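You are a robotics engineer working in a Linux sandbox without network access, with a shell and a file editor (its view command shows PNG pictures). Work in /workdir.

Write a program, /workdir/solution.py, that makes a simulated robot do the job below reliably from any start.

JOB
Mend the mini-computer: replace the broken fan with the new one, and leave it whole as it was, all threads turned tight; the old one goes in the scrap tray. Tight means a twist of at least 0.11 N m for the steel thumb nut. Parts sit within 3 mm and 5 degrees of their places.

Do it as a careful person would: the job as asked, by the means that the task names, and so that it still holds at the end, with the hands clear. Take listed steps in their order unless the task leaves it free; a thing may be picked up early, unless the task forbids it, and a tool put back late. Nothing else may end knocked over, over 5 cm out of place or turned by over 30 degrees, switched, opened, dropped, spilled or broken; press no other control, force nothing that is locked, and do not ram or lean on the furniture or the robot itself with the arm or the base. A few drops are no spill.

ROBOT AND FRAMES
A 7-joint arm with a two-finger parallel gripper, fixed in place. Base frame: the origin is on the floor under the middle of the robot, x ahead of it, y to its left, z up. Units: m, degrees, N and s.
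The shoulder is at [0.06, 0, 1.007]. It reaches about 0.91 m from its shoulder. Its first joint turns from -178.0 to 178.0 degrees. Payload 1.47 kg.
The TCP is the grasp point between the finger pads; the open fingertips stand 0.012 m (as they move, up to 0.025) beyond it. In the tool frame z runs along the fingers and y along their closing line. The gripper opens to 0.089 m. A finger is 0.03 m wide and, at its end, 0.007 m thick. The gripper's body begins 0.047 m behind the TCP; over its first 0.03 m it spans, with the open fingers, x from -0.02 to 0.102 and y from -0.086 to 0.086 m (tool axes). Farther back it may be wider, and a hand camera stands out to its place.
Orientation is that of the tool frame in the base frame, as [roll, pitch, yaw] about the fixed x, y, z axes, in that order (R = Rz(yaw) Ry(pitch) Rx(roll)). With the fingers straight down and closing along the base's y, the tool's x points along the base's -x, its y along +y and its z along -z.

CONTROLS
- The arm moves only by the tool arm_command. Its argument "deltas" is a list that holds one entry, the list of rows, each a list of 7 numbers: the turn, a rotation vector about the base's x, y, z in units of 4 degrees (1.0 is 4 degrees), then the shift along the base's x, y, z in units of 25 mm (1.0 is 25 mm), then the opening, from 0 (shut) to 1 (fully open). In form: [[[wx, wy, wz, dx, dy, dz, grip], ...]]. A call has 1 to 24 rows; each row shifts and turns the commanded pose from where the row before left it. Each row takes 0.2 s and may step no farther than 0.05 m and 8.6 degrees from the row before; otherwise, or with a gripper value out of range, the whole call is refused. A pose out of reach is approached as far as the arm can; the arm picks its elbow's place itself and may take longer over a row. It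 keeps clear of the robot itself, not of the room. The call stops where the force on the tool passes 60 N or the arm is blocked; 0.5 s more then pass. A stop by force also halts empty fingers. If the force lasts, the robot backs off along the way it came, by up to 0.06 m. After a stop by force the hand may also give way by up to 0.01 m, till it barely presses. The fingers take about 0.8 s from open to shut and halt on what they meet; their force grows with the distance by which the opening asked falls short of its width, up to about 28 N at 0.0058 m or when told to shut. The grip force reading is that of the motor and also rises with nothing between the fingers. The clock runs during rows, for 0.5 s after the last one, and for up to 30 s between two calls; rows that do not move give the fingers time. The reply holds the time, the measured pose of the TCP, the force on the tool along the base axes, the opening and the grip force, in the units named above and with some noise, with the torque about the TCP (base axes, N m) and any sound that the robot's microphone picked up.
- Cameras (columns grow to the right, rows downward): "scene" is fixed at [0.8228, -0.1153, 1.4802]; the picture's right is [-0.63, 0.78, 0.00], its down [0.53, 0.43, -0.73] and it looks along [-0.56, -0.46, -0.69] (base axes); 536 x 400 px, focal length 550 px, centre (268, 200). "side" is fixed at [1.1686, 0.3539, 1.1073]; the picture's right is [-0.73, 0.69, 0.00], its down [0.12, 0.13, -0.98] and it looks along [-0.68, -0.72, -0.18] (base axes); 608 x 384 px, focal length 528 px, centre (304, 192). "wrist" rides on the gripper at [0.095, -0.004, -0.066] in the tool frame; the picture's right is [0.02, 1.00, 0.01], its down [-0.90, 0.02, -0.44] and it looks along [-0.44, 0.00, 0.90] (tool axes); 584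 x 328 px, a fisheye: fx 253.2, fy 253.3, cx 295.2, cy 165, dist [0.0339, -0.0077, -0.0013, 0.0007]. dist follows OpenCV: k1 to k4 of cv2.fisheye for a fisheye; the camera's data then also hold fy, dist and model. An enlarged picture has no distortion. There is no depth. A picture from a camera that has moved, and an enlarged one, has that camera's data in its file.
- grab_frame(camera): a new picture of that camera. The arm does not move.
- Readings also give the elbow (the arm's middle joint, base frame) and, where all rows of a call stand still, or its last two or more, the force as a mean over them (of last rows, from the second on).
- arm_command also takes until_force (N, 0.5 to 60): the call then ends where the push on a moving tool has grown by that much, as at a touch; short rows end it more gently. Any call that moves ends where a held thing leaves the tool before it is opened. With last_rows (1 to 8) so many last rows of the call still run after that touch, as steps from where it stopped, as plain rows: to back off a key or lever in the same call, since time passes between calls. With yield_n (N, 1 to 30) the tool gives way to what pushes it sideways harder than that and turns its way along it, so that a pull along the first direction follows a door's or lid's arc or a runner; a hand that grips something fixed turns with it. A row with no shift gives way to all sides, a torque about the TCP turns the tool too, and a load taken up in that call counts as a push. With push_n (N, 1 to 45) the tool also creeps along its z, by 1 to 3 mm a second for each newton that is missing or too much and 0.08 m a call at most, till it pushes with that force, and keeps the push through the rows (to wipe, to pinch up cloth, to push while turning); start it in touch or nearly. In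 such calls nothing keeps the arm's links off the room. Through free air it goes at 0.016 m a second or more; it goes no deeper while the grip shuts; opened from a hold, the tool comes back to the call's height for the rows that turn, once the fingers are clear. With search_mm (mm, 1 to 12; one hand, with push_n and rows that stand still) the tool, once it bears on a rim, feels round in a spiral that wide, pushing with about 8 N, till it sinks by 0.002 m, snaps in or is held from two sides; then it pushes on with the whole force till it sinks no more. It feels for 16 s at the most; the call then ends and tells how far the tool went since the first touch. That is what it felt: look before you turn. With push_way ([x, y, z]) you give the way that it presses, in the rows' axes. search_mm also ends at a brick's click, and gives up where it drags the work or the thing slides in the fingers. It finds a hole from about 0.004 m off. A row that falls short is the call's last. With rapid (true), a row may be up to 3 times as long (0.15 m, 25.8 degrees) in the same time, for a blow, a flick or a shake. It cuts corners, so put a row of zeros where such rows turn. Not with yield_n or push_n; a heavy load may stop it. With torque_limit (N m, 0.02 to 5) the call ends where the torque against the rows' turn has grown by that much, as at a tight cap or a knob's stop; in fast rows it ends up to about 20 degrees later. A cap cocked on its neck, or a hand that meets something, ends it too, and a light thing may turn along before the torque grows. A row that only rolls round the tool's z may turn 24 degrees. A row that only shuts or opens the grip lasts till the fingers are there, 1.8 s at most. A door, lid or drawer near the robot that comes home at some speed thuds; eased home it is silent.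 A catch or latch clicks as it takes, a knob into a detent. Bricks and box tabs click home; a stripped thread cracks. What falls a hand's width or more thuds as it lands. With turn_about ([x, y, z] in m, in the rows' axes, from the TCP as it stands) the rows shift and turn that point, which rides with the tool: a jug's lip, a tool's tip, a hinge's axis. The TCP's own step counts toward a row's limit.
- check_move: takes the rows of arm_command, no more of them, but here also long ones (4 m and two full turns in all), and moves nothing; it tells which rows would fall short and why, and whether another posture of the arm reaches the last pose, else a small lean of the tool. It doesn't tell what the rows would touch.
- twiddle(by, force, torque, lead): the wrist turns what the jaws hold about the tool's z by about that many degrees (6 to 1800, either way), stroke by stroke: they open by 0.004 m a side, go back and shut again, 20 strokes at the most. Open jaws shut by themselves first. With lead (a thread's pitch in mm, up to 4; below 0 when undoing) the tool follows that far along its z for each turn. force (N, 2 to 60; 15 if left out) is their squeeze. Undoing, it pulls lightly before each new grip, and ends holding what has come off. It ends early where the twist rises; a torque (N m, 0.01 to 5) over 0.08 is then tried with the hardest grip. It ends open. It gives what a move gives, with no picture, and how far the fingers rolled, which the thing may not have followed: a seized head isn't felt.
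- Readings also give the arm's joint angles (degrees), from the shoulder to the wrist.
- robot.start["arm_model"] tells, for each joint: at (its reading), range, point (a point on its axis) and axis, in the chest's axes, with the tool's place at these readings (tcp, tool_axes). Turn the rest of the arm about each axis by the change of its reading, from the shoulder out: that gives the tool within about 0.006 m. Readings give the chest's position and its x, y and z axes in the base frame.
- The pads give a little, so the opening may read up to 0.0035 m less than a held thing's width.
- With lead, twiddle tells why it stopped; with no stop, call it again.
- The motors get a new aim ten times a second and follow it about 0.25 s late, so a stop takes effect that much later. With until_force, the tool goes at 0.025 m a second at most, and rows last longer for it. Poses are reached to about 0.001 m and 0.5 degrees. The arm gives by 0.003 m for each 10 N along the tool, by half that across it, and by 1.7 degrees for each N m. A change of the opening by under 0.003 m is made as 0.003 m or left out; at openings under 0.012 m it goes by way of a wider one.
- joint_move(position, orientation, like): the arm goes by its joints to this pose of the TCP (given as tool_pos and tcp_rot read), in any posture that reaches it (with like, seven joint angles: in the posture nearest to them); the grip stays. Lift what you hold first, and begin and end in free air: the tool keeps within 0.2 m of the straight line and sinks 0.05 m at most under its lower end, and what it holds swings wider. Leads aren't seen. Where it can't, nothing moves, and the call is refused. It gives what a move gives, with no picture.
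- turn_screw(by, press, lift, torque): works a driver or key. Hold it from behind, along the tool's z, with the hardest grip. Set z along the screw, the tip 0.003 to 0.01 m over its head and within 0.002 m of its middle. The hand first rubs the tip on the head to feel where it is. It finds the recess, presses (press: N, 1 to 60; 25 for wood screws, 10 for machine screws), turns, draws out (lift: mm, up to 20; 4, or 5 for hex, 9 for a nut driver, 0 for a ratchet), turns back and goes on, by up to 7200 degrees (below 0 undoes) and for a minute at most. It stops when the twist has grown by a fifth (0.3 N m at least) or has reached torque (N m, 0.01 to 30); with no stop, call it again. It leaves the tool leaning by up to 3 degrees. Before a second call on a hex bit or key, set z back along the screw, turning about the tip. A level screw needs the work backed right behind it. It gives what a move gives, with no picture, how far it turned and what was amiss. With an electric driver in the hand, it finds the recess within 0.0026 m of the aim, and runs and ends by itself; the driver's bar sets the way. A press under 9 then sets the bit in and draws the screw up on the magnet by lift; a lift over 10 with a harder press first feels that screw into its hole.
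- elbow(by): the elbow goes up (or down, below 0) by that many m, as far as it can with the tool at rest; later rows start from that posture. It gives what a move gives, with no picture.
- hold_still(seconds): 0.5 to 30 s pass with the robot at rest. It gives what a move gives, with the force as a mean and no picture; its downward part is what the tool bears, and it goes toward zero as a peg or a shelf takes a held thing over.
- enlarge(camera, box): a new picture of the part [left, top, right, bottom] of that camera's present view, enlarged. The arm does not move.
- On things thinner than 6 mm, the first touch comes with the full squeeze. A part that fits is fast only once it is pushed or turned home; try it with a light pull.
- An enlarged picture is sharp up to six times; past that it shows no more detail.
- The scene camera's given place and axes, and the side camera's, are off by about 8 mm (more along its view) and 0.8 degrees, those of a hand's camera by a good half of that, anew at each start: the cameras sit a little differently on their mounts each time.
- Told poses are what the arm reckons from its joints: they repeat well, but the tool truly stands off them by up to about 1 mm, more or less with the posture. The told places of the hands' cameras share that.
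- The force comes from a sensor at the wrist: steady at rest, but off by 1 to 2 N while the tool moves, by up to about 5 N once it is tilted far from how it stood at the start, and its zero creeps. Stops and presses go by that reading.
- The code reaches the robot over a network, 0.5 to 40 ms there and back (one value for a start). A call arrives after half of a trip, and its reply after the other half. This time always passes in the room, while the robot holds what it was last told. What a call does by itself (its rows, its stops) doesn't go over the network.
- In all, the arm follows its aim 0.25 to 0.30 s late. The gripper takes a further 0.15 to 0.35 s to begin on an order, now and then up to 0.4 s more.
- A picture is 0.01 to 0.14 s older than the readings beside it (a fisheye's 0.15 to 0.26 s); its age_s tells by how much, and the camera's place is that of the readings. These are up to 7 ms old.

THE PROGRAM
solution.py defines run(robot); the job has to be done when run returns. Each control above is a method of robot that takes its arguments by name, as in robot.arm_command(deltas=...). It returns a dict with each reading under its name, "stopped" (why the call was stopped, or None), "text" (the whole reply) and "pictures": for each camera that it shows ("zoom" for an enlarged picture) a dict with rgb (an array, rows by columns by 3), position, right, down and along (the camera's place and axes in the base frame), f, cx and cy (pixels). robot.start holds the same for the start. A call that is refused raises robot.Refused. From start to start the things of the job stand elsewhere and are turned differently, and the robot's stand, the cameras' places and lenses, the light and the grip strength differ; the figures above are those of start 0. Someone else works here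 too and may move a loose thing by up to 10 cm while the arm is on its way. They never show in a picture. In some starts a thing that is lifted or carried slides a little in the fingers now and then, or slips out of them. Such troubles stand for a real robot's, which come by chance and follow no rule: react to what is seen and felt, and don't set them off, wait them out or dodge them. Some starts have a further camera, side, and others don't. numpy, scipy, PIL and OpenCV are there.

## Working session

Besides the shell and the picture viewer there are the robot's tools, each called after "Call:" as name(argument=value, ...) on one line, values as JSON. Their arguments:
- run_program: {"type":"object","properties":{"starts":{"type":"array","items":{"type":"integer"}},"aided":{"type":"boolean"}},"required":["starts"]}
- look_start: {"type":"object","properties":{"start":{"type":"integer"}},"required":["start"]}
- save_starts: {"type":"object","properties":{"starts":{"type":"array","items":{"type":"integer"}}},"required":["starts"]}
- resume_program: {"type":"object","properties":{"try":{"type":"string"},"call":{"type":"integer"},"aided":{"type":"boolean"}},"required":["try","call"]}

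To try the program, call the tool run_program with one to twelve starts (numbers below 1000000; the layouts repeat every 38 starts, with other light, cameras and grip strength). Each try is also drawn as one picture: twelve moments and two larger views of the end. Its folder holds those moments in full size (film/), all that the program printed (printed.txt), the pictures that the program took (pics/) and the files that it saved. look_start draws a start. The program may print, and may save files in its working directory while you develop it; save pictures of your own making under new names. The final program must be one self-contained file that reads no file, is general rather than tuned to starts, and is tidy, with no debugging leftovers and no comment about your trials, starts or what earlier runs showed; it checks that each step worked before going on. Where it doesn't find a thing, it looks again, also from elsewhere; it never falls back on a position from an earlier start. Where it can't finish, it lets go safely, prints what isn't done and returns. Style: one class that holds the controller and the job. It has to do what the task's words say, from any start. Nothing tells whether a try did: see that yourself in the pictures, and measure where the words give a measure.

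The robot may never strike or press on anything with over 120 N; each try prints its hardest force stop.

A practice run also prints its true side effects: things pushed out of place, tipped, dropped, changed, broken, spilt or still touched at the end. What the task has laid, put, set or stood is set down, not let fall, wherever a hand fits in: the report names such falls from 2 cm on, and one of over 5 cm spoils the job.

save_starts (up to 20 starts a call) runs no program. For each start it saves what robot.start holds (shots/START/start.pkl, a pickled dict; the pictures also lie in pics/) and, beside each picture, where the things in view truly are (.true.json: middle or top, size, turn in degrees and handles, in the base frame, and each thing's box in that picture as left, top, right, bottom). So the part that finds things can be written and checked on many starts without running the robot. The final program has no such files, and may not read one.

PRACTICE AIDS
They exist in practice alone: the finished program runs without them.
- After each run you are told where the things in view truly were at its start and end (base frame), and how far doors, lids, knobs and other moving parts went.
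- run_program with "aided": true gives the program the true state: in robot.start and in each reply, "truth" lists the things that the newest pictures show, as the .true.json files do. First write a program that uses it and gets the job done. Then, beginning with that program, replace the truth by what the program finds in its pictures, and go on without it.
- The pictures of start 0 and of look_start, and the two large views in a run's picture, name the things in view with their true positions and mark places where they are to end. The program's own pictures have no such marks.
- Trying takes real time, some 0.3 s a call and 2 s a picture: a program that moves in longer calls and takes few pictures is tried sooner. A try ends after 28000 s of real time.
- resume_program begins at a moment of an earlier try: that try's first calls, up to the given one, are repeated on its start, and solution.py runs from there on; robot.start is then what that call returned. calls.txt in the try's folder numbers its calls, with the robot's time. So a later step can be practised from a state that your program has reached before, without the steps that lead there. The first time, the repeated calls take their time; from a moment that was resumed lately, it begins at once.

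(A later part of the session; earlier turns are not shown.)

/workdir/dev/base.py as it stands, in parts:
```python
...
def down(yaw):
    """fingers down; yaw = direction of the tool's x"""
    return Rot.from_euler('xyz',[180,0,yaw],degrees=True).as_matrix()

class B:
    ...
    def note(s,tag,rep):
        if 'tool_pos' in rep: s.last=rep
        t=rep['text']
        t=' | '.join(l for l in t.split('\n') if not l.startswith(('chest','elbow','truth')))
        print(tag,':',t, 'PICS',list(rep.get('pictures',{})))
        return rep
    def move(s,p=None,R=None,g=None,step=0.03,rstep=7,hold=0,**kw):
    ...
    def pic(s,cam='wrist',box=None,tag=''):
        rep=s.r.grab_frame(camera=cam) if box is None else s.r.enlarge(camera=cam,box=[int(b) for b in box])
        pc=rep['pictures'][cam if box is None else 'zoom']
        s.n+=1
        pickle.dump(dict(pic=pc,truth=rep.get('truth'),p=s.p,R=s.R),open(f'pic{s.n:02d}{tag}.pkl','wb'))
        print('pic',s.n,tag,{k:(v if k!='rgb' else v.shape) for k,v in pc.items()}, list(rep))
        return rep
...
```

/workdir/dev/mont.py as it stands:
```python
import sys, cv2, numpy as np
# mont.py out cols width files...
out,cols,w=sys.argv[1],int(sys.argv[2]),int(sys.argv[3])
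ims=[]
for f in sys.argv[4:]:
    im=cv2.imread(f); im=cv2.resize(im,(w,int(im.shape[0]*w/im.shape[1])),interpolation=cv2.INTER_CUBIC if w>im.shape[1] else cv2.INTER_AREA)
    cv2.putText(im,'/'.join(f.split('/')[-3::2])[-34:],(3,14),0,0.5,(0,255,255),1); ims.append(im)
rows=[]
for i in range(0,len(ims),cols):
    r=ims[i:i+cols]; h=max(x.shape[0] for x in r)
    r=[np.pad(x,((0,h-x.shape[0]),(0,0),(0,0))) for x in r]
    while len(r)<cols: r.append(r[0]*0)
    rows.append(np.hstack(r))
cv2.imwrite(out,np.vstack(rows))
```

Call:
run_program(starts=[0], aided=true)

```text
start 0: the program ran to its end; ended at 127 s after 18 calls; force stops 0; side effects: mc nut0 is still touched; picture: runs/004_start0/film.png
truly, at the start (base frame, m): new fan middle [0.436, -0.435, 0.732], turned 69.0 degrees; vented cover middle [0.358, -0.54, 0.79], turned 162.0 degrees; steel thumb nut middle [0.438, -0.51, 0.791], turned -126.0 degrees; steel thumb nut middle [0.279, -0.57, 0.79], turned 162.0 degrees; scrap top [0.145, -0.576, 0.728], turned 162.0 degrees; mini computer middle [0.358, -0.54, 0.755], turned 162.0 degrees
truly, at the end (base frame, m): new fan middle [0.436, -0.435, 0.732], turned 69.0 degrees; vented cover middle [0.358, -0.54, 0.79], turned 163.0 degrees; steel thumb nut middle [0.437, -0.509, 0.819], turned -163.0 degrees; steel thumb nut middle [0.279, -0.57, 0.79], turned 163.0 degrees; scrap top [0.145, -0.576, 0.728], turned 162.0 degrees; mini computer middle [0.358, -0.54, 0.755], turned 163.0 degrees; leaflet middle [0.425, -0.78, 0.849], turned 176.0 degrees; scrap tray middle [0.145, -0.576, 0.736], turned 162.0 degrees
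ic 9  {'position': array([ 0.3839, -0.4321,  0.8914]), 'right': array([ 0.8358,  0.5486, -0.02  ]), 'down': array([ 0.5013, -0.7478,  0.4353]), 'along': array([ 0.2238, -0.3738, -0.9001]), 'f': 1061.6, 'cx': 292.9, 'cy': -105.3, 'age_s': 0.189, 'rgb': (584, 584, 3)} ['stopped', 'text', '4.19 times; it has an f, cx and cy of its own', 'truth', 'pictures']
[{'name': 'new fan', 'centre': [0.436, -0.435, 0.732], 'size': [0.054, 0.054, 0.014], 'yaw': 69.0, 'tilt': 0, 'foot_top_z': [0.725, 0.739]}, {'name': 'vented cover', 'centre': [0.358, -0.54, 0.79], 'size': [0.161, 0.134, 0.023], 'yaw': 163.0, 'tilt': 0, 'foot_top_z': [0.778, 0.801]}, {'name': 'steel thumb nut', 'centre': [0.437, -0.509, 0.799], 'size': [0.015, 0.015, 0.018], 'yaw': -163.0, 'tilt': 1, 'foot_top_z': [0.79, 0.808]}, {'name': 'steel thumb nut', 'centre': [0.279, -0.57, 0.79], 'size': [0.015, 0.015, 0.018], 'yaw': 163.0, 'tilt': 0, 'foot_top_z': [0.781, 0.799]}, {'name': 'scrap', 'top': [0.145, -0.576, 0.728], 'size': [0.113, 0.113], 'yaw': 162.0}, {'name': 'mini computer', 'centre': [0.358, -0.54, 0.755], 'size': [0.161, 0.134, 0.061], 'yaw': 163.0, 'tilt': 0, 'foot_top_z': [0.725, 0.786]}, {'name': 'leaflet', 'centre': [0.425, -0.78, 0.849], 'size': [0.394, 0.181, 0.249], 'yaw': 176.0, 'tilt': 0, 'foot_top_z': [0.725, 0.974]}, {'name': 'scrap tray', 'centre': [0.145, -0.576, 0.736], 'size': [0.119, 0.119, 0.022], 'yaw': 162.0, 'tilt': 0, 'foot_top_z': [0.725, 0.747]}]
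move : t: 126.5 | tool_pos: [0.438, -0.5092, 0.8429] | tcp_rot: [-179.3, -0.4, 122.0] | contact_force: [-0.3, 0.1, -0.3] | torque: [-0.01, -0.04, -0.01] | grip_width: 0.0149 | finger_force: 27.8 | joint angles: [-68.1, 41.3, 20.6, 81.1, -16.1, 61.0, -166.2] | joints allow a turn about the tool's z of: [360.0, -10.0] PICS []
pic 10  {'position': array([ 0.384 , -0.4323,  0.9112]), 'right': array([ 0.8359,  0.5485, -0.0195]), 'down': array([ 0.5009, -0.7478,  0.4358]), 'along': array([ 0.2245, -0.3741, -0.8998]), 'f': 1061.6, 'cx': 292.9, 'cy': -105.3, 'age_s': 0.193, 'rgb': (584, 584, 3)} ['stopped', 'text', '4.19 times; it has an f, cx and cy of its own', 'truth', 'pictures']
pic 11  {'position': array([ 0.8228, -0.1153,  1.4802]), 'right': array([-0.6299,  0.7767,  0.    ]), 'down': array([ 0.5333,  0.4325, -0.727 ]), 'along': array([-0.5647, -0.4579, -0.6866]), 'f': 2442.2, 'cx': 370.2, 'cy': -133.3, 'age_s': 0.119, 'rgb': (400, 536, 3)} ['stopped', 'text', '4.44 times; it has an f, cx and cy of its own', 'truth', 'pictures']
```

```bash
cd /workdir; d=$(ls -d runs/* | tail -1); grep -v '^pic' $d/printed.txt | cut -c1-900; python3 dev/mont.py v/a.jpg 4 400 $(ls $d/pics/*.png | tail -n +4)
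```

```text
jm : t: 4.1 | tool_pos: [0.3585, -0.5102, 0.9394] | tcp_rot: [-179.9, 0.2, -18.0] | contact_force: [0.0, 0.0, 0.2] | torque: [0.0, 0.0, -0.01] | grip_width: 0.0888 | finger_force: 0.0 | joint angles: [-84.0, 28.0, 30.9, 88.1, -15.0, 68.4, -32.4] PICS []
move : t: 6.3 | tool_pos: [0.4377, -0.5101, 0.8406] | tcp_rot: [179.9, -0.3, -18.1] | contact_force: [-0.2, 0.0, 0.4] | mean force: [0.0, -0.33, 0.13] | torque: [0.01, -0.04, -0.01] | grip_width: 0.0307 | finger_force: 0.1 | joint angles: [-74.2, 42.7, 28.6, 82.0, -21.8, 60.5, -23.2] | joints allow a turn about the tool's z of: [220.0, -170.0] PICS []
move : t: 7.5 | tool_pos: [0.4379, -0.5098, 0.814] | tcp_rot: [-179.8, 0.1, -18.1] | contact_force: [0.1, -0.1, 0.5] | torque: [0.02, 0.02, 0.0] | grip_width: 0.0307 | finger_force: 0.0 | joint angles: [-73.4, 45.1, 27.5, 82.2, -22.4, 58.4, -22.9] | joints allow a turn about the tool's z of: [230.0, -170.0] PICS []
move : t: 9.6 | tool_pos: [0.4377, -0.5099, 0.8139] | tcp_rot: [-179.8, 0.1, -18.1] | contact_force: [-0.5, -0.3, 0.4] | mean force: [-0.23, -0.18, 0.34] | torque: [-0.01, -0.03, 0.0] | grip_width: 0.0149 | finger_force: 28.1 | joint angles: [-73.4, 45.1, 27.5, 82.2, -22.4, 58.4, -22.9] | joints allow a turn about the tool's z of: [230.0, -170.0] PICS []
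tw : t: 75.0 | tool_pos: [0.4381, -0.5098, 0.8164] | tcp_rot: [-179.6, 0.8, -18.0] | contact_force: [-0.1, -0.1, 0.5] | mean force: [-0.25, -0.04, 0.33] | torque: [0.01, -0.03, 0.01] | grip_width: 0.0228 | finger_force: 0.2 | joint angles: [-54.4, 41.9, 1.3, 81.9, -1.2, 57.1, -34.7] | fingers rolled: -720.0 | strokes: 6 PICS []
['stopped', 'text', 't', 'tool_pos', 'tcp_rot', 'contact_force', 'mean force', 'torque', 'grip_width', 'finger_force', 'joint angles', 'elbow', 'chest position', 'chest axes', 'fingers rolled', 'strokes', 'truth', 'pictures']
[{'name': 'new fan', 'centre': [0.436, -0.435, 0.732], 'size': [0.054, 0.054, 0.014], 'yaw': 69.0, 'tilt': 0, 'foot_top_z': [0.725, 0.739]}, {'name': 'vented cover', 'centre': [0.358, -0.54, 0.79], 'size': [0.161, 0.134, 0.023], 'yaw': 163.0, 'tilt': 0, 'foot_top_z': [0.778, 0.801]}, {'name': 'steel thumb nut', 'centre': [0.437, -0.509, 0.792], 'size': [0.015, 0.015, 0.018], 'yaw': -124.0, 'tilt': 0, 'foot_top_z': [0.783, 0.801]}, {'name': 'steel thumb nut', 'centre': [0.279, -0.57, 0.79], 'size': [0.015, 0.015, 0.018], 'yaw': 163.0, 'tilt': 0, 'foot_top_z': [0.781, 0.799]}, {'name': 'scrap', 'top': [0.145, -0.576, 0.728], 'size': [0.113, 0.113], 'yaw': 162.0}, {'name': 'mini computer', 'centre': [0.358, -0.54, 0.755], 'size': [0.161, 0.134, 0.061], 'yaw': 163.0, 'tilt': 0, 'foot_top_z': [0.725, 0.786]}, {'name': 'leaflet', 'centre': [0.425, -0.78, 0.849], 'size': [0.394, 0.181, 0.249], 
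tw : t: 124.9 | tool_pos: [0.4377, -0.5088, 0.8229] | tcp_rot: [-179.3, -0.5, 122.0] | contact_force: [-0.4, -0.1, -0.1] | torque: [0.0, -0.06, 0.0] | grip_width: 0.0149 | finger_force: 27.8 | joint angles: [-68.0, 42.7, 20.2, 82.1, -16.7, 58.6, -165.8] | fingers rolled: -680.0 | strokes: 5 | stopped: it has come off its thread and is still held PICS []
['stopped', 'text', 't', 'tool_pos', 'tcp_rot', 'contact_force', 'torque', 'grip_width', 'finger_force', 'joint angles', 'elbow', 'chest position', 'chest axes', 'fingers rolled', 'strokes', 'truth', 'pictures']
[{'name': 'new fan', 'centre': [0.436, -0.435, 0.732], 'size': [0.054, 0.054, 0.014], 'yaw': 69.0, 'tilt': 0, 'foot_top_z': [0.725, 0.739]}, {'name': 'vented cover', 'centre': [0.358, -0.54, 0.79], 'size': [0.161, 0.134, 0.023], 'yaw': 163.0, 'tilt': 0, 'foot_top_z': [0.778, 0.801]}, {'name': 'steel thumb nut', 'centre': [0.437, -0.509, 0.799], 'size': [0.015, 0.015, 0.018], 'yaw': -163.0, 'tilt': 1, 'foot_top_z': [0.79, 0.808]}, {'name': 'steel thumb nut', 'centre': [0.279, -0.57, 0.79], 'size': [0.015, 0.015, 0.018], 'yaw': 163.0, 'tilt': 0, 'foot_top_z': [0.781, 0.799]}, {'name': 'scrap', 'top': [0.145, -0.576, 0.728], 'size': [0.113, 0.113], 'yaw': 162.0}, {'name': 'mini computer', 'centre': [0.358, -0.54, 0.755], 'size': [0.161, 0.134, 0.061], 'yaw': 163.0, 'tilt': 0, 'foot_top_z': [0.725, 0.786]}, {'name': 'leaflet', 'centre': [0.425, -0.78, 0.849], 'size': [0.394, 0.181, 0.249], '
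move : t: 126.5 | tool_pos: [0.438, -0.5092, 0.8429] | tcp_rot: [-179.3, -0.4, 122.0] | contact_force: [-0.3, 0.1, -0.3] | torque: [-0.01, -0.04, -0.01] | grip_width: 0.0149 | finger_force: 27.8 | joint angles: [-68.1, 41.3, 20.6, 81.1, -16.1, 61.0, -166.2] | joints allow a turn about the tool's z of: [360.0, -10.0] PICS []
```

View /workdir/v/a.jpg

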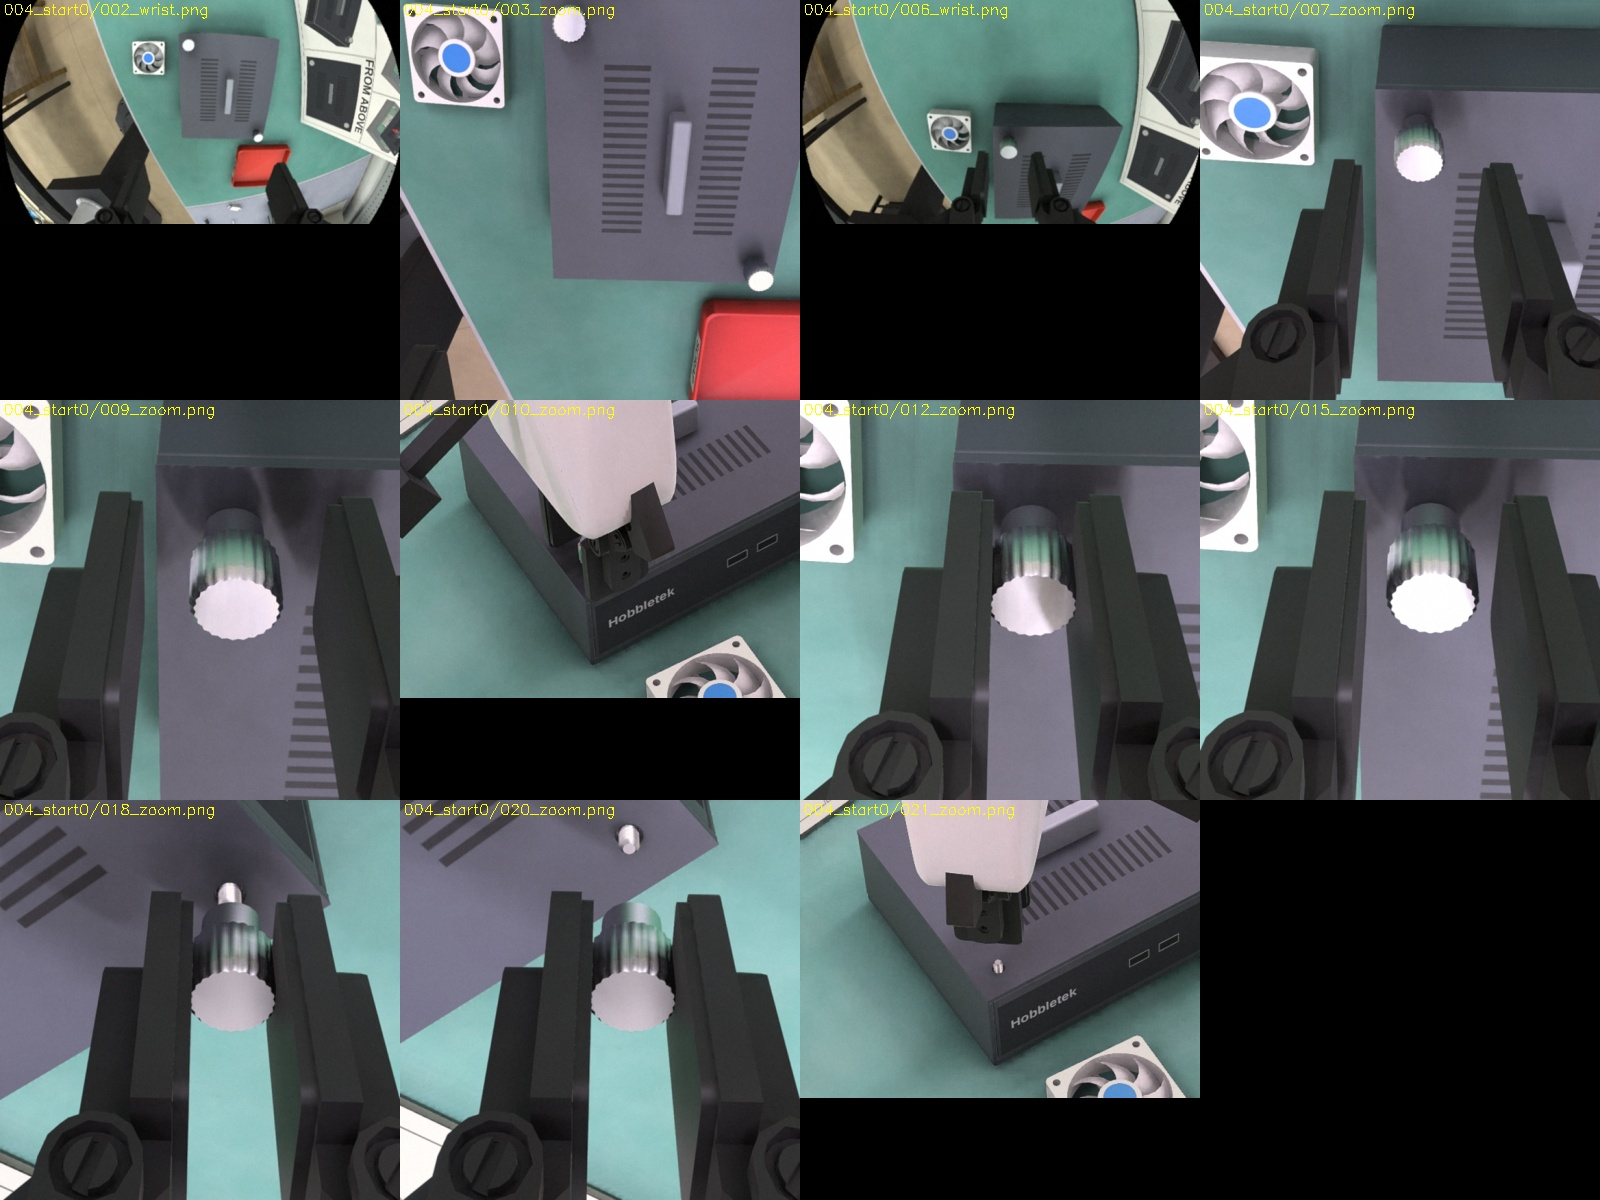

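```bash
cd /workdir; sed -i "s/^        print('pic',s.n,tag.*/        pass/" dev/base.py; cat >> dev/base.py <<'E'
    def show(s,rep):
        for t in rep['truth']: print('    ',t['name'],t.get('centre',t.get('top')),t['size'],t['yaw'],t.get('tilt'),t.get('foot_top_z'),{k:v for k,v in t.items() if k not in('name','centre','top','size','yaw','tilt','foot_top_z')})
def tip(w): return 0.012+np.sqrt(0.055**2-(0.035465-(0.089-w)/2)**2)-0.042039
E
cat dev/base.py > solution.py; cat >> solution.py <<'E'
def run(robot):
    b=B(robot); b.g=0
    yaw=-17; Z=0.725
    b.move([0.33,-0.41,0.85],down(yaw+60))
    b.move([0.33,-0.41,0.765],down(yaw))
    b.move([0.33,-0.41,0.75],step=0.001,until_force=3)
    b.move(g=0.35,hold=2)
    b.move([0.33,-0.41,0.85])
    r=b.pic(); b.pic('wrist',[205,60,385,240])
    P=[0.279,-0.570]; top=0.799
    b.move([P[0],P[1],top+0.05],down(yaw))
    b.move([P[0],P[1],top+0.025-0.011],down(yaw),step=0.01)
    rep=b.note('tw',robot.twiddle(by=-1800,force=30,lead=-0.7))
    b.move(b.p+[0,0,0.04],step=0.005,until_force=6)
    b.move([0.28,-0.41,0.86],down(yaw))
    b.move([0.28,-0.41,0.765],down(yaw))
    b.move([0.28,-0.41,0.75],step=0.001,until_force=3)
    b.move(g=0.35,hold=2)
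    b.move([0.28,-0.41,0.85])
    b.move([0.358,-0.54,0.85])
    r=b.pic();b.show(r); b.pic('wrist',[195,100,395,300])
    b.move([0.358,-0.54,0.81],step=0.01)
    b.move(g=0,hold=3)
    b.pic('wrist',[195,120,395,320])
    b.move([0.358,-0.54,0.83],step=0.002,hold=3)
    b.move([0.358,-0.54,0.86],step=0.01,hold=3)
    r=b.pic();b.show(r)
    b.move([0.56,-0.56,0.86],down(0))
    b.move([0.56,-0.56,0.765])
    b.move([0.56,-0.56,0.745],step=0.001,until_force=4)
    b.move(g=0.35,hold=2)
    b.move([0.56,-0.56,0.87])
    b.move([0.30,-0.52,0.87],down(yaw),g=1)
    r=b.pic();b.show(r); b.pic('wrist',[155,0,435,280])
    b.move([0.358,-0.54,0.87],down(yaw),g=1)
    r=b.pic(); b.pic('wrist',[175,40,415,280])
    b.pic('scene',[190,190,330,320])
E
```

```text
(no output)
```

Call:
resume_program(try="004_start0", call=16, aided=true)

```text
start 0: the program ran to its end; ended at 246 s after 37 calls; force stops 0; side effects: mc case was pushed out of place; mc nut1 was turned back after it was tightened; picture: runs/005_start0/film.png
truly, at the start (base frame, m): new fan middle [0.436, -0.435, 0.732], turned 69.0 degrees; vented cover middle [0.358, -0.54, 0.79], turned 162.0 degrees; steel thumb nut middle [0.438, -0.51, 0.791], turned -126.0 degrees; steel thumb nut middle [0.279, -0.57, 0.79], turned 162.0 degrees; scrap top [0.145, -0.576, 0.728], turned 162.0 degrees; mini computer middle [0.358, -0.54, 0.755], turned 162.0 degrees
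truly, at the end (base frame, m): new fan middle [0.436, -0.435, 0.732], turned 69.0 degrees; vented cover middle [0.507, -0.551, 0.794], turned 176.0 degrees; steel thumb nut middle [0.33, -0.411, 0.734], turned 58.0 degrees; steel thumb nut middle [0.439, -0.598, 0.792], turned -46.0 degrees; scrap top [0.145, -0.576, 0.728], turned 162.0 degrees; mini computer middle [0.512, -0.555, 0.755], turned 172.0 degrees; leaflet middle [0.425, -0.78, 0.849], turned 176.0 degrees; scrap tray middle [0.145, -0.576, 0.736], turned 162.0 degrees; white plug middle [-0.016, -0.491, 0.73], turned -38.0 degrees
 joints allow a turn about the tool's z of: [220.0, -130.0] | stopped in row 4: the force on the tool changed by as much as was asked; the commanded pose now lies on the row's line, as far along as the tool got PICS []
move : t: 239.4 | tool_pos: [0.5104, -0.5498, 0.8238] | tcp_rot: [-178.0, 1.5, -4.0] | contact_force: [0.0, -0.3, 0.4] | mean force: [-0.26, -0.1, -2.08] | torque: [0.03, -0.01, 0.0] | grip_width: 0.0312 | finger_force: 0.1 | joint angles: [-51.6, 74.3, 4.1, 22.3, -3.7, 85.9, -46.0] | joints allow a turn about the tool's z of: [220.0, -130.0] PICS []
move : t: 240.3 | tool_pos: [0.5111, -0.5487, 0.8243] | tcp_rot: [-178.1, 1.5, -4.0] | contact_force: [0.3, 0.3, 0.3] | torque: [-0.04, 0.05, 0.0] | grip_width: 0.0312 | finger_force: 0.1 | joint angles: [-51.5, 72.0, 3.5, 26.5, -3.1, 84.0, -46.0] | out of reach, approached as far as the arm can: row 1 (row 1: the arm is stretched; short by 0.022 m and 0.0 degrees) | joints allow a turn about the tool's z of: [220.0, -130.0] PICS []
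move : t: 243.4 | tool_pos: [0.2992, -0.5198, 0.8677] | tcp_rot: [180.0, -0.1, -17.0] | contact_force: [0.1, 0.1, -0.1] | torque: [-0.03, 0.01, 0.0] | grip_width: 0.0883 | finger_force: 0.0 | joint angles: [-64.6, 25.1, -0.9, 100.4, 0.5, 54.4, -48.7] | joints allow a turn about the tool's z of: [260.0, -160.0] PICS []
     new fan [0.436, -0.435, 0.732] [0.054, 0.054, 0.014] 69.0 0 [0.725, 0.739] {}
     vented cover [0.507, -0.551, 0.794] [0.161, 0.134, 0.023] 176.0 3 [0.778, 0.809] {}
     steel thumb nut [0.33, -0.411, 0.734] [0.015, 0.015, 0.018] 58.0 0 [0.725, 0.743] {}
     steel thumb nut [0.439, -0.598, 0.792] [0.015, 0.015, 0.018] -46.0 0 [0.783, 0.801] {}
     scrap [0.145, -0.576, 0.728] [0.113, 0.113] 162.0 None None {}
     scrap tray [0.145, -0.576, 0.736] [0.119, 0.119, 0.022] 162.0 0 [0.725, 0.747] {}
     mini computer [0.512, -0.555, 0.755] [0.161, 0.134, 0.061] 172.0 0 [0.725, 0.786] {}
     leaflet [0.425, -0.78, 0.849] [0.394, 0.181, 0.249] 176.0 0 [0.725, 0.974] {}
     white plug [-0.016, -0.491, 0.73] [0.02, 0.01, 0.045] -38.0 90 [0.725, 0.735] {}
     black plug [-0.076, -0.388, 0.731] [0.011, 0.011, 0.045] -91.0 90 [0.725, 0.736] {}
move : t: 245.4 | tool_pos: [0.3573, -0.5396, 0.87] | tcp_rot: [179.9, -0.1, -17.0] | contact_force: [0.1, 0.0, 0.1] | torque: [0.0, 0.02, 0.0] | grip_width: 0.0883 | finger_force: 0.1 | joint angles: [-61.0, 33.3, -0.2, 87.1, 0.2, 59.5, -44.3] | joints allow a turn about the tool's z of: [240.0, -150.0] PICS []
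```

```bash
cd /workdir; d=$(ls -d runs/* | tail -1); grep -v '^pic' $d/printed.txt | sed 's/| joint angles[^|]*//; s/| joints allow.*//; s/| torque[^|]*//' | cut -c1-330; python3 dev/mont.py v/a.jpg 3 560 $(ls $d/pics/*.png | tail -n 9)
```

```text
move : t: 129.6 | tool_pos: [0.3301, -0.409, 0.8499] | tcp_rot: [-180.0, 0.0, 43.2] | contact_force: [-0.2, -0.1, -0.1] | grip_width: 0.0149 | finger_force: 27.9 
move : t: 131.9 | tool_pos: [0.3298, -0.4103, 0.7652] | tcp_rot: [-179.9, -0.2, -16.7] | contact_force: [0.1, 0.1, -0.2] | grip_width: 0.0149 | finger_force: 28.0 
move : t: 134.9 | tool_pos: [0.3301, -0.4106, 0.7581] | tcp_rot: [-179.9, -0.2, -16.8] | contact_force: [0.1, 0.0, 0.4] | grip_width: 0.0149 | finger_force: 28.7 
move : t: 136.6 | tool_pos: [0.3302, -0.4106, 0.7581] | tcp_rot: [-179.9, -0.2, -16.8] | contact_force: [-0.1, 0.0, 0.0] | mean force: [0.06, -0.1, 0.09] | grip_width: 0.0307 | finger_force: 0.0 
move : t: 138.0 | tool_pos: [0.3296, -0.4092, 0.8499] | tcp_rot: [180.0, -0.2, -16.8] | contact_force: [0.6, -0.2, -0.3] | grip_width: 0.0307 | finger_force: 0.1 
move : t: 139.8 | tool_pos: [0.2793, -0.5712, 0.8491] | tcp_rot: [-179.8, -0.1, -17.2] | contact_force: [-0.2, -0.4, 0.4] | grip_width: 0.0307 | finger_force: 0.1 
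move : t: 141.2 | tool_pos: [0.2796, -0.5688, 0.8132] | tcp_rot: [179.7, 0.2, -17.2] | contact_force: [0.0, 0.1, 0.4] | grip_width: 0.0307 | finger_force: 0.0 
tw : t: 207.8 | tool_pos: [0.2791, -0.568, 0.8145] | tcp_rot: [180.0, 0.1, 113.1] | contact_force: [-0.1, -0.2, 0.2] | mean force: [-0.11, -0.05, 0.18] | grip_width: 0.0228 | finger_force: 0.0 | fingers rolled: -850.0 | strokes: 6 PICS []
move : t: 210.2 | tool_pos: [0.2792, -0.568, 0.8542] | tcp_rot: [180.0, 0.2, 113.1] | contact_force: [-0.3, 0.2, 0.1] | grip_width: 0.0307 | finger_force: 0.1 
move : t: 214.6 | tool_pos: [0.2789, -0.41, 0.8603] | tcp_rot: [179.9, -0.1, -17.0] | contact_force: [-0.3, -0.3, -0.2] | grip_width: 0.0307 | finger_force: 0.1 
move : t: 216.0 | tool_pos: [0.2803, -0.4104, 0.7645] | tcp_rot: [-179.9, 0.1, -17.0] | contact_force: [0.2, -0.1, 0.0] | grip_width: 0.0307 | finger_force: 0.0 
move : t: 219.7 | tool_pos: [0.2799, -0.4104, 0.7503] | tcp_rot: [-180.0, 0.1, -17.0] | contact_force: [-0.2, 0.1, 0.5] | grip_width: 0.0307 | finger_force: 0.0 
move : t: 220.8 | tool_pos: [0.2798, -0.4104, 0.7503] | tcp_rot: [-180.0, 0.1, -17.0] | contact_force: [0.0, 0.0, 0.4] | mean force: [-0.1, -0.02, 0.36] | grip_width: 0.0307 | finger_force: 0.1 
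move : t: 222.2 | tool_pos: [0.2806, -0.41, 0.85] | tcp_rot: [-180.0, 0.1, -17.0] | contact_force: [-0.3, 0.1, 0.2] | grip_width: 0.0307 | finger_force: 0.0 
move : t: 224.0 | tool_pos: [0.3581, -0.5408, 0.8497] | tcp_rot: [-179.9, 0.2, -17.0] | contact_force: [0.7, 0.4, 0.1] | grip_width: 0.0307 | finger_force: 0.0 
     new fan [0.436, -0.435, 0.732] [0.054, 0.054, 0.014] 69.0 0 [0.725, 0.739] {}
     vented cover [0.358, -0.539, 0.79] [0.161, 0.134, 0.023] 162.0 0 [0.778, 0.801] {}
     steel thumb nut [0.33, -0.411, 0.734] [0.015, 0.015, 0.018] 58.0 0 [0.725, 0.743] {}
     steel thumb nut [0.279, -0.568, 0.792] [0.015, 0.015, 0.018] -68.0 0 [0.783, 0.801] {}
     scrap [0.145, -0.576, 0.728] [0.113, 0.113] 162.0 None None {}
     mini computer [0.358, -0.539, 0.755] [0.161, 0.134, 0.061] 162.0 0 [0.725, 0.786] {}
     leaflet [0.425, -0.78, 0.849] [0.394, 0.181, 0.249] 176.0 0 [0.725, 0.974] {}
     scrap tray [0.145, -0.576, 0.736] [0.119, 0.119, 0.022] 162.0 0 [0.725, 0.747] {}
     white plug [-0.016, -0.491, 0.73] [0.02, 0.01, 0.045] -38.0 90 [0.725, 0.735] {}
move : t: 225.4 | tool_pos: [0.3574, -0.5394, 0.8103] | tcp_rot: [-180.0, 0.1, -17.0] | contact_force: [-0.4, -0.1, 0.2] | grip_width: 0.0307 | finger_force: 0.0 
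move : t: 227.6 | tool_pos: [0.3575, -0.539, 0.8102] | tcp_rot: [-179.9, 0.1, -17.2] | contact_force: [0.5, 1.4, 0.3] | mean force: [-0.09, 0.78, 0.39] | grip_width: 0.0091 | finger_force: 27.9 
move : t: 230.8 | tool_pos: [0.3585, -0.5396, 0.8258] | tcp_rot: [-179.9, 0.8, -17.1] | contact_force: [0.2, 0.1, -15.4] | mean force: [0.25, 0.02, -15.21] | grip_width: 0.0089 | finger_force: 28.1 
move : t: 233.6 | tool_pos: [0.3584, -0.5406, 0.8643] | tcp_rot: [-179.7, 0.3, -17.0] | contact_force: [0.0, 0.0, -15.6] | mean force: [0.08, -0.04, -15.32] | grip_width: 0.0089 | finger_force: 27.7 
     new fan [0.436, -0.435, 0.732] [0.054, 0.054, 0.014] 69.0 0 [0.725, 0.739] {}
     vented cover [0.359, -0.541, 0.844] [0.161, 0.134, 0.023] 163.0 1 [0.831, 0.856] {}
     steel thumb nut [0.33, -0.411, 0.734] [0.015, 0.015, 0.018] 58.0 0 [0.725, 0.743] {}
     steel thumb nut [0.281, -0.571, 0.843] [0.015, 0.015, 0.018] -66.0 4 [0.833, 0.853] {}
     scrap [0.145, -0.576, 0.728] [0.113, 0.113] 162.0 None None {}
     mini computer [0.358, -0.542, 0.802] [0.161, 0.134, 0.061] 161.0 4 [0.765, 0.838] {}
     leaflet [0.425, -0.78, 0.849] [0.394, 0.181, 0.249] 176.0 0 [0.725, 0.974] {}
     scrap tray [0.145, -0.576, 0.736] [0.119, 0.119, 0.022] 162.0 0 [0.725, 0.747] {}
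     white plug [-0.016, -0.491, 0.73] [0.02, 0.01, 0.045] -38.0 90 [0.725, 0.735] {}
move : t: 235.4 | tool_pos: [0.5102, -0.5519, 0.8405] | tcp_rot: [-178.7, 1.2, -3.9] | contact_force: [-0.2, -0.1, -15.3] | grip_width: 0.0089 | finger_force: 27.9 | out of reach, approached as far as the arm can: row 6 (row 6: the arm is stretched; short by 0.018 m and 2.0 degrees) 
move : t: 236.2 | tool_pos: [0.5122, -0.5517, 0.8382] | tcp_rot: [-178.9, 0.9, -4.0] | contact_force: [-0.1, 0.0, -15.1] | grip_width: 0.0089 | finger_force: 27.8 | out of reach, approached as far as the arm can: row 1 (row 1: the arm is stretched; short by 0.019 m and 0.0 degrees) 
move : t: 237.5 | tool_pos: [0.5105, -0.5503, 0.8238] | tcp_rot: [-178.1, 1.4, -4.0] | contact_force: [-1.1, 0.1, -11.6] | grip_width: 0.0089 | finger_force: 28.0 
move : t: 239.4 | tool_pos: [0.5104, -0.5498, 0.8238] | tcp_rot: [-178.0, 1.5, -4.0] | contact_force: [0.0, -0.3, 0.4] | mean force: [-0.26, -0.1, -2.08] | grip_width: 0.0312 | finger_force: 0.1 
move : t: 240.3 | tool_pos: [0.5111, -0.5487, 0.8243] | tcp_rot: [-178.1, 1.5, -4.0] | contact_force: [0.3, 0.3, 0.3] | grip_width: 0.0312 | finger_force: 0.1 | out of reach, approached as far as the arm can: row 1 (row 1: the arm is stretched; short by 0.022 m and 0.0 degrees) 
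move : t: 243.4 | tool_pos: [0.2992, -0.5198, 0.8677] | tcp_rot: [180.0, -0.1, -17.0] | contact_force: [0.1, 0.1, -0.1] | grip_width: 0.0883 | finger_force: 0.0 
     new fan [0.436, -0.435, 0.732] [0.054, 0.054, 0.014] 69.0 0 [0.725, 0.739] {}
     vented cover [0.507, -0.551, 0.794] [0.161, 0.134, 0.023] 176.0 3 [0.778, 0.809] {}
     steel thumb nut [0.33, -0.411, 0.734] [0.015, 0.015, 0.018] 58.0 0 [0.725, 0.743] {}
     steel thumb nut [0.439, -0.598, 0.792] [0.015, 0.015, 0.018] -46.0 0 [0.783, 0.801] {}
     scrap [0.145, -0.576, 0.728] [0.113, 0.113] 162.0 None None {}
     scrap tray [0.145, -0.576, 0.736] [0.119, 0.119, 0.022] 162.0 0 [0.725, 0.747] {}
     mini computer [0.512, -0.555, 0.755] [0.161, 0.134, 0.061] 172.0 0 [0.725, 0.786] {}
     leaflet [0.425, -0.78, 0.849] [0.394, 0.181, 0.249] 176.0 0 [0.725, 0.974] {}
     white plug [-0.016, -0.491, 0.73] [0.02, 0.01, 0.045] -38.0 90 [0.725, 0.735] {}
     black plug [-0.076, -0.388, 0.731] [0.011, 0.011, 0.045] -91.0 90 [0.725, 0.736] {}
move : t: 245.4 | tool_pos: [0.3573, -0.5396, 0.87] | tcp_rot: [179.9, -0.1, -17.0] | contact_force: [0.1, 0.0, 0.1] | grip_width: 0.0883 | finger_force: 0.1 
```

View /workdir/v/a.jpg

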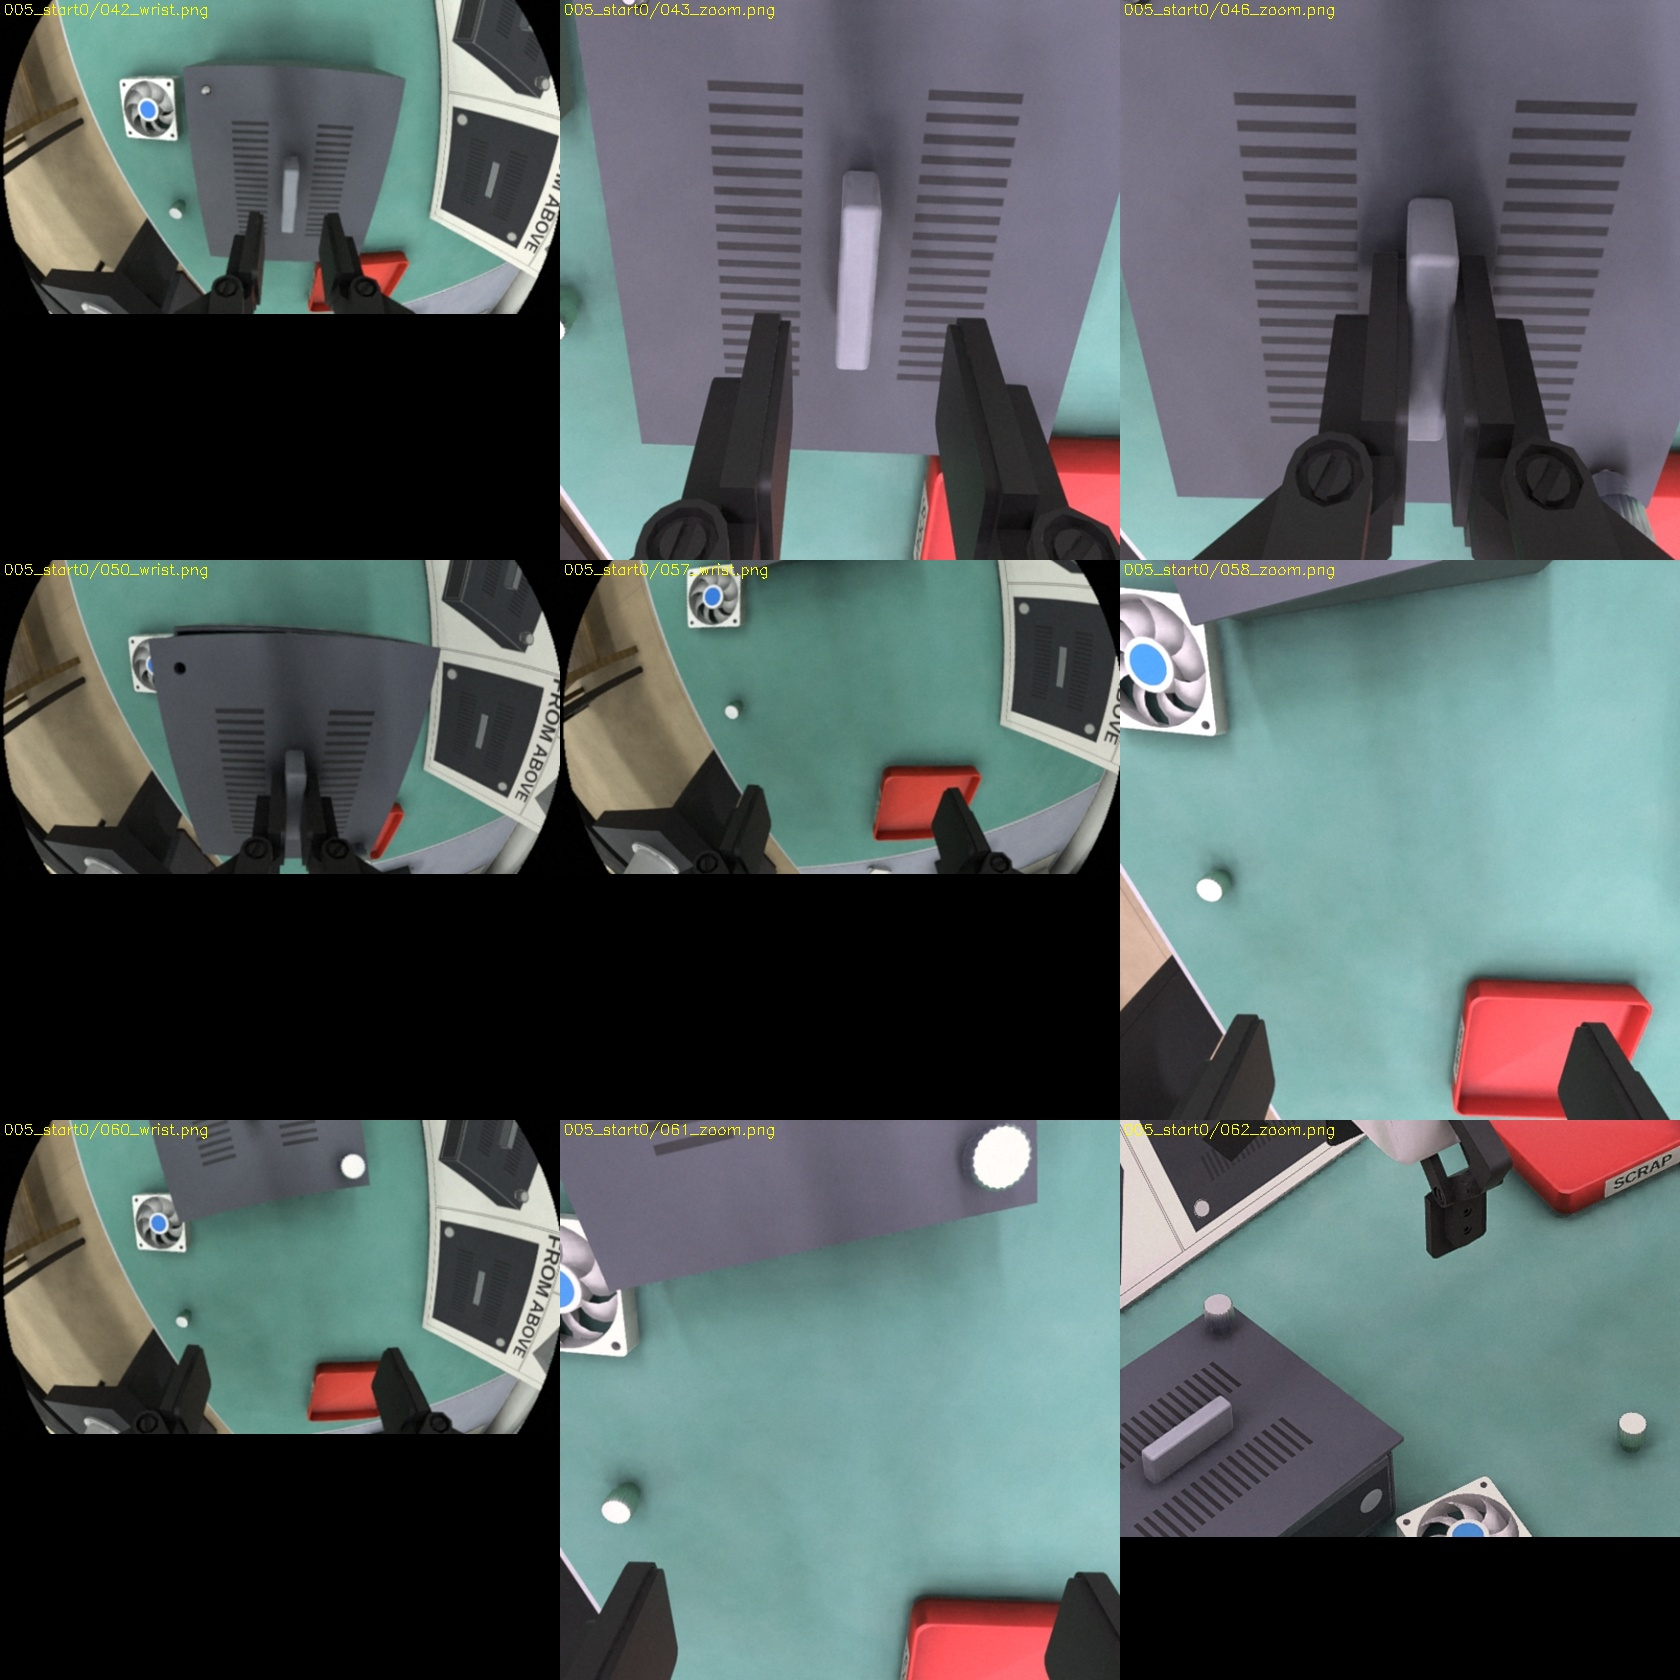

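```bash
cd /workdir; grep -n twid runs/005_start0/calls.txt; cat > dev/log.sh <<'E'
#!/bin/bash
d=${1:-$(ls -d /workdir/runs/* | tail -1)}
sed 's/| joint angles[^|]*//; s/| joints allow[^|]*//; s/ PICS \[\]//; s/tool_pos: //; s/tcp_rot: //; s/contact_force/F/; s/grip_width/w/; s/finger_force/ff/' $d/printed.txt | cut -c1-${2:-330}
E
chmod +x dev/log.sh; sed -i "s/for t in rep\['truth'\]: print/for t in [t for t in rep['truth'] if 'plug' not in t['name'] and t['name'] not in ('leaflet','scrap','scrap tray')]: print/" dev/base.py
cat dev/base.py > solution.py; cat >> solution.py <<'E'
def run(robot):
    b=B(robot); b.g=0
    yaw=-17.5; Z=0.725
    for i in range(3):
        rep=b.note('tw',robot.twiddle(by=-1800,force=30,lead=-0.7))
        if rep['stopped']: break
    b.move(b.p+[0,0,0.04],step=0.005,until_force=6)
    b.move([0.28,-0.41,0.86],down(yaw))
    b.move([0.28,-0.41,0.765],down(yaw))
    b.move([0.28,-0.41,0.75],step=0.001,until_force=3)
    b.move(g=0.35,hold=2)
    b.move([0.28,-0.41,0.85])
    b.move([0.358,-0.539,0.85])
    b.move([0.358,-0.539,0.81],step=0.01)
    b.move(g=0,hold=3)
    b.move(b.p+[0,0,0.02],step=0.002,hold=3)
    b.move([0.358,-0.54,0.86],step=0.01,hold=3)
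    r=b.pic();b.show(r)
    b.move([0.545,-0.51,0.85],down(0))
    b.move([0.545,-0.51,0.765])
    b.move([0.545,-0.51,0.745],step=0.001,until_force=4)
    b.move(g=0.35,hold=2)
    b.move([0.545,-0.51,0.85])
    b.move([0.27,-0.51,0.90],down(yaw),g=1)
    r=b.pic();b.show(r); b.pic('wrist',[175,0,415,200])
    b.move([0.358,-0.54,0.87],down(yaw),g=1)
    r=b.pic(); b.pic('wrist',[175,40,415,280])
    b.pic('scene',[190,190,330,320])
    b.pic('wrist',[235,90,355,210])
E
```

```text
12:12 75.0 s twiddle
14:14 124.9 s twiddle
26:26 207.8 s twiddle
```

Call:
resume_program(try="005_start0", call=26, aided=true)

```text
start 0: the program ran to its end; ended at 338 s after 27 calls; force stops 0; side effects: none; picture: runs/006_start0/film.png
truly, at the start (base frame, m): new fan middle [0.436, -0.435, 0.732], turned 69.0 degrees; vented cover middle [0.358, -0.54, 0.79], turned 162.0 degrees; steel thumb nut middle [0.438, -0.51, 0.791], turned -126.0 degrees; steel thumb nut middle [0.279, -0.57, 0.79], turned 162.0 degrees; scrap top [0.145, -0.576, 0.728], turned 162.0 degrees; mini computer middle [0.358, -0.54, 0.755], turned 162.0 degrees
truly, at the end (base frame, m): new fan middle [0.436, -0.435, 0.732], turned 69.0 degrees; vented cover middle [0.545, -0.51, 0.736], turned -180.0 degrees; blue fan clamp middle [0.377, -0.545, 0.768], turned 162.0 degrees; steel thumb nut middle [0.33, -0.411, 0.734], turned 58.0 degrees; steel thumb nut middle [0.28, -0.41, 0.734], turned 162.0 degrees; broken fan middle [0.377, -0.545, 0.753], turned 162.0 degrees; scrap top [0.145, -0.576, 0.728], turned 162.0 degrees; mini computer middle [0.358, -0.539, 0.755], turned 162.0 degrees; leaflet middle [0.425, -0.78, 0.849], turned 176.0 degrees; scrap tray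 middle [0.145, -0.576, 0.736], turned 162.0 degrees; white plug middle [-0.016, -0.491, 0.73], turned -38.0 degrees
3, 63.6, 4.1, 52.4, -4.3, 64.0, -44.7] | joints allow a turn about the tool's z of: [230.0, -140.0] PICS []
move : t: 331.3 | tool_pos: [0.5454, -0.5098, 0.7568] | tcp_rot: [179.9, 0.1, 0.0] | contact_force: [0.4, -0.2, -0.1] | torque: [0.05, -0.02, 0.0] | grip_width: 0.0089 | finger_force: 27.9 | joint angles: [-48.3, 64.3, 4.1, 52.2, -4.2, 63.6, -44.7] | joints allow a turn about the tool's z of: [230.0, -140.0] | stopped in row 11: the force on the tool changed by as much as was asked; the commanded pose now lies on the row's line, as far along as the tool got PICS []
move : t: 332.9 | tool_pos: [0.5455, -0.5099, 0.7568] | tcp_rot: [179.9, 0.1, 0.0] | contact_force: [0.1, -0.1, 0.0] | mean force: [0.03, -0.14, 0.03] | torque: [0.03, 0.01, 0.0] | grip_width: 0.0312 | finger_force: 0.1 | joint angles: [-48.3, 64.4, 4.1, 52.2, -4.2, 63.6, -44.7] | joints allow a turn about the tool's z of: [230.0, -140.0] PICS []
move : t: 334.4 | tool_pos: [0.5451, -0.5095, 0.8497] | tcp_rot: [179.7, -0.1, 0.0] | contact_force: [-0.2, 0.0, 0.1] | torque: [0.0, -0.03, 0.0] | grip_width: 0.0312 | finger_force: 0.1 | joint angles: [-48.2, 57.9, 4.1, 48.5, -3.8, 73.4, -45.0] | joints allow a turn about the tool's z of: [230.0, -140.0] PICS []
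move : t: 337.0 | tool_pos: [0.2706, -0.5102, 0.8998] | tcp_rot: [179.9, 0.0, -17.4] | contact_force: [0.3, -0.6, -0.1] | torque: [0.07, 0.03, -0.01] | grip_width: 0.0888 | finger_force: 0.1 | joint angles: [-64.5, 19.2, -3.5, 103.6, 1.3, 57.3, -51.0] | joints allow a turn about the tool's z of: [260.0, -130.0] PICS []
     new fan [0.436, -0.435, 0.732] [0.054, 0.054, 0.014] 69.0 0 [0.725, 0.739] {}
     vented cover [0.545, -0.51, 0.736] [0.161, 0.134, 0.023] -180.0 0 [0.725, 0.748] {}
     blue fan clamp [0.377, -0.545, 0.768] [0.1, 0.014, 0.015] 162.0 0 [0.76, 0.776] {}
     steel thumb nut [0.33, -0.411, 0.734] [0.015, 0.015, 0.018] 58.0 0 [0.725, 0.743] {}
     steel thumb nut [0.28, -0.41, 0.734] [0.015, 0.015, 0.018] 162.0 0 [0.725, 0.743] {}
     broken fan [0.377, -0.545, 0.753] [0.054, 0.054, 0.014] 162.0 0 [0.746, 0.76] {}
     mini computer [0.358, -0.539, 0.755] [0.161, 0.134, 0.061] 162.0 0 [0.725, 0.786] {}
move : t: 338.4 | tool_pos: [0.3578, -0.5407, 0.8695] | tcp_rot: [-180.0, 0.2, -17.4] | contact_force: [-0.1, -0.4, 0.0] | torque: [0.04, -0.03, 0.0] | grip_width: 0.0888 | finger_force: 0.1 | joint angles: [-59.5, 33.8, -2.1, 86.3, 1.1, 60.1, -44.4] | joints allow a turn about the tool's z of: [240.0, -150.0] PICS []
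```

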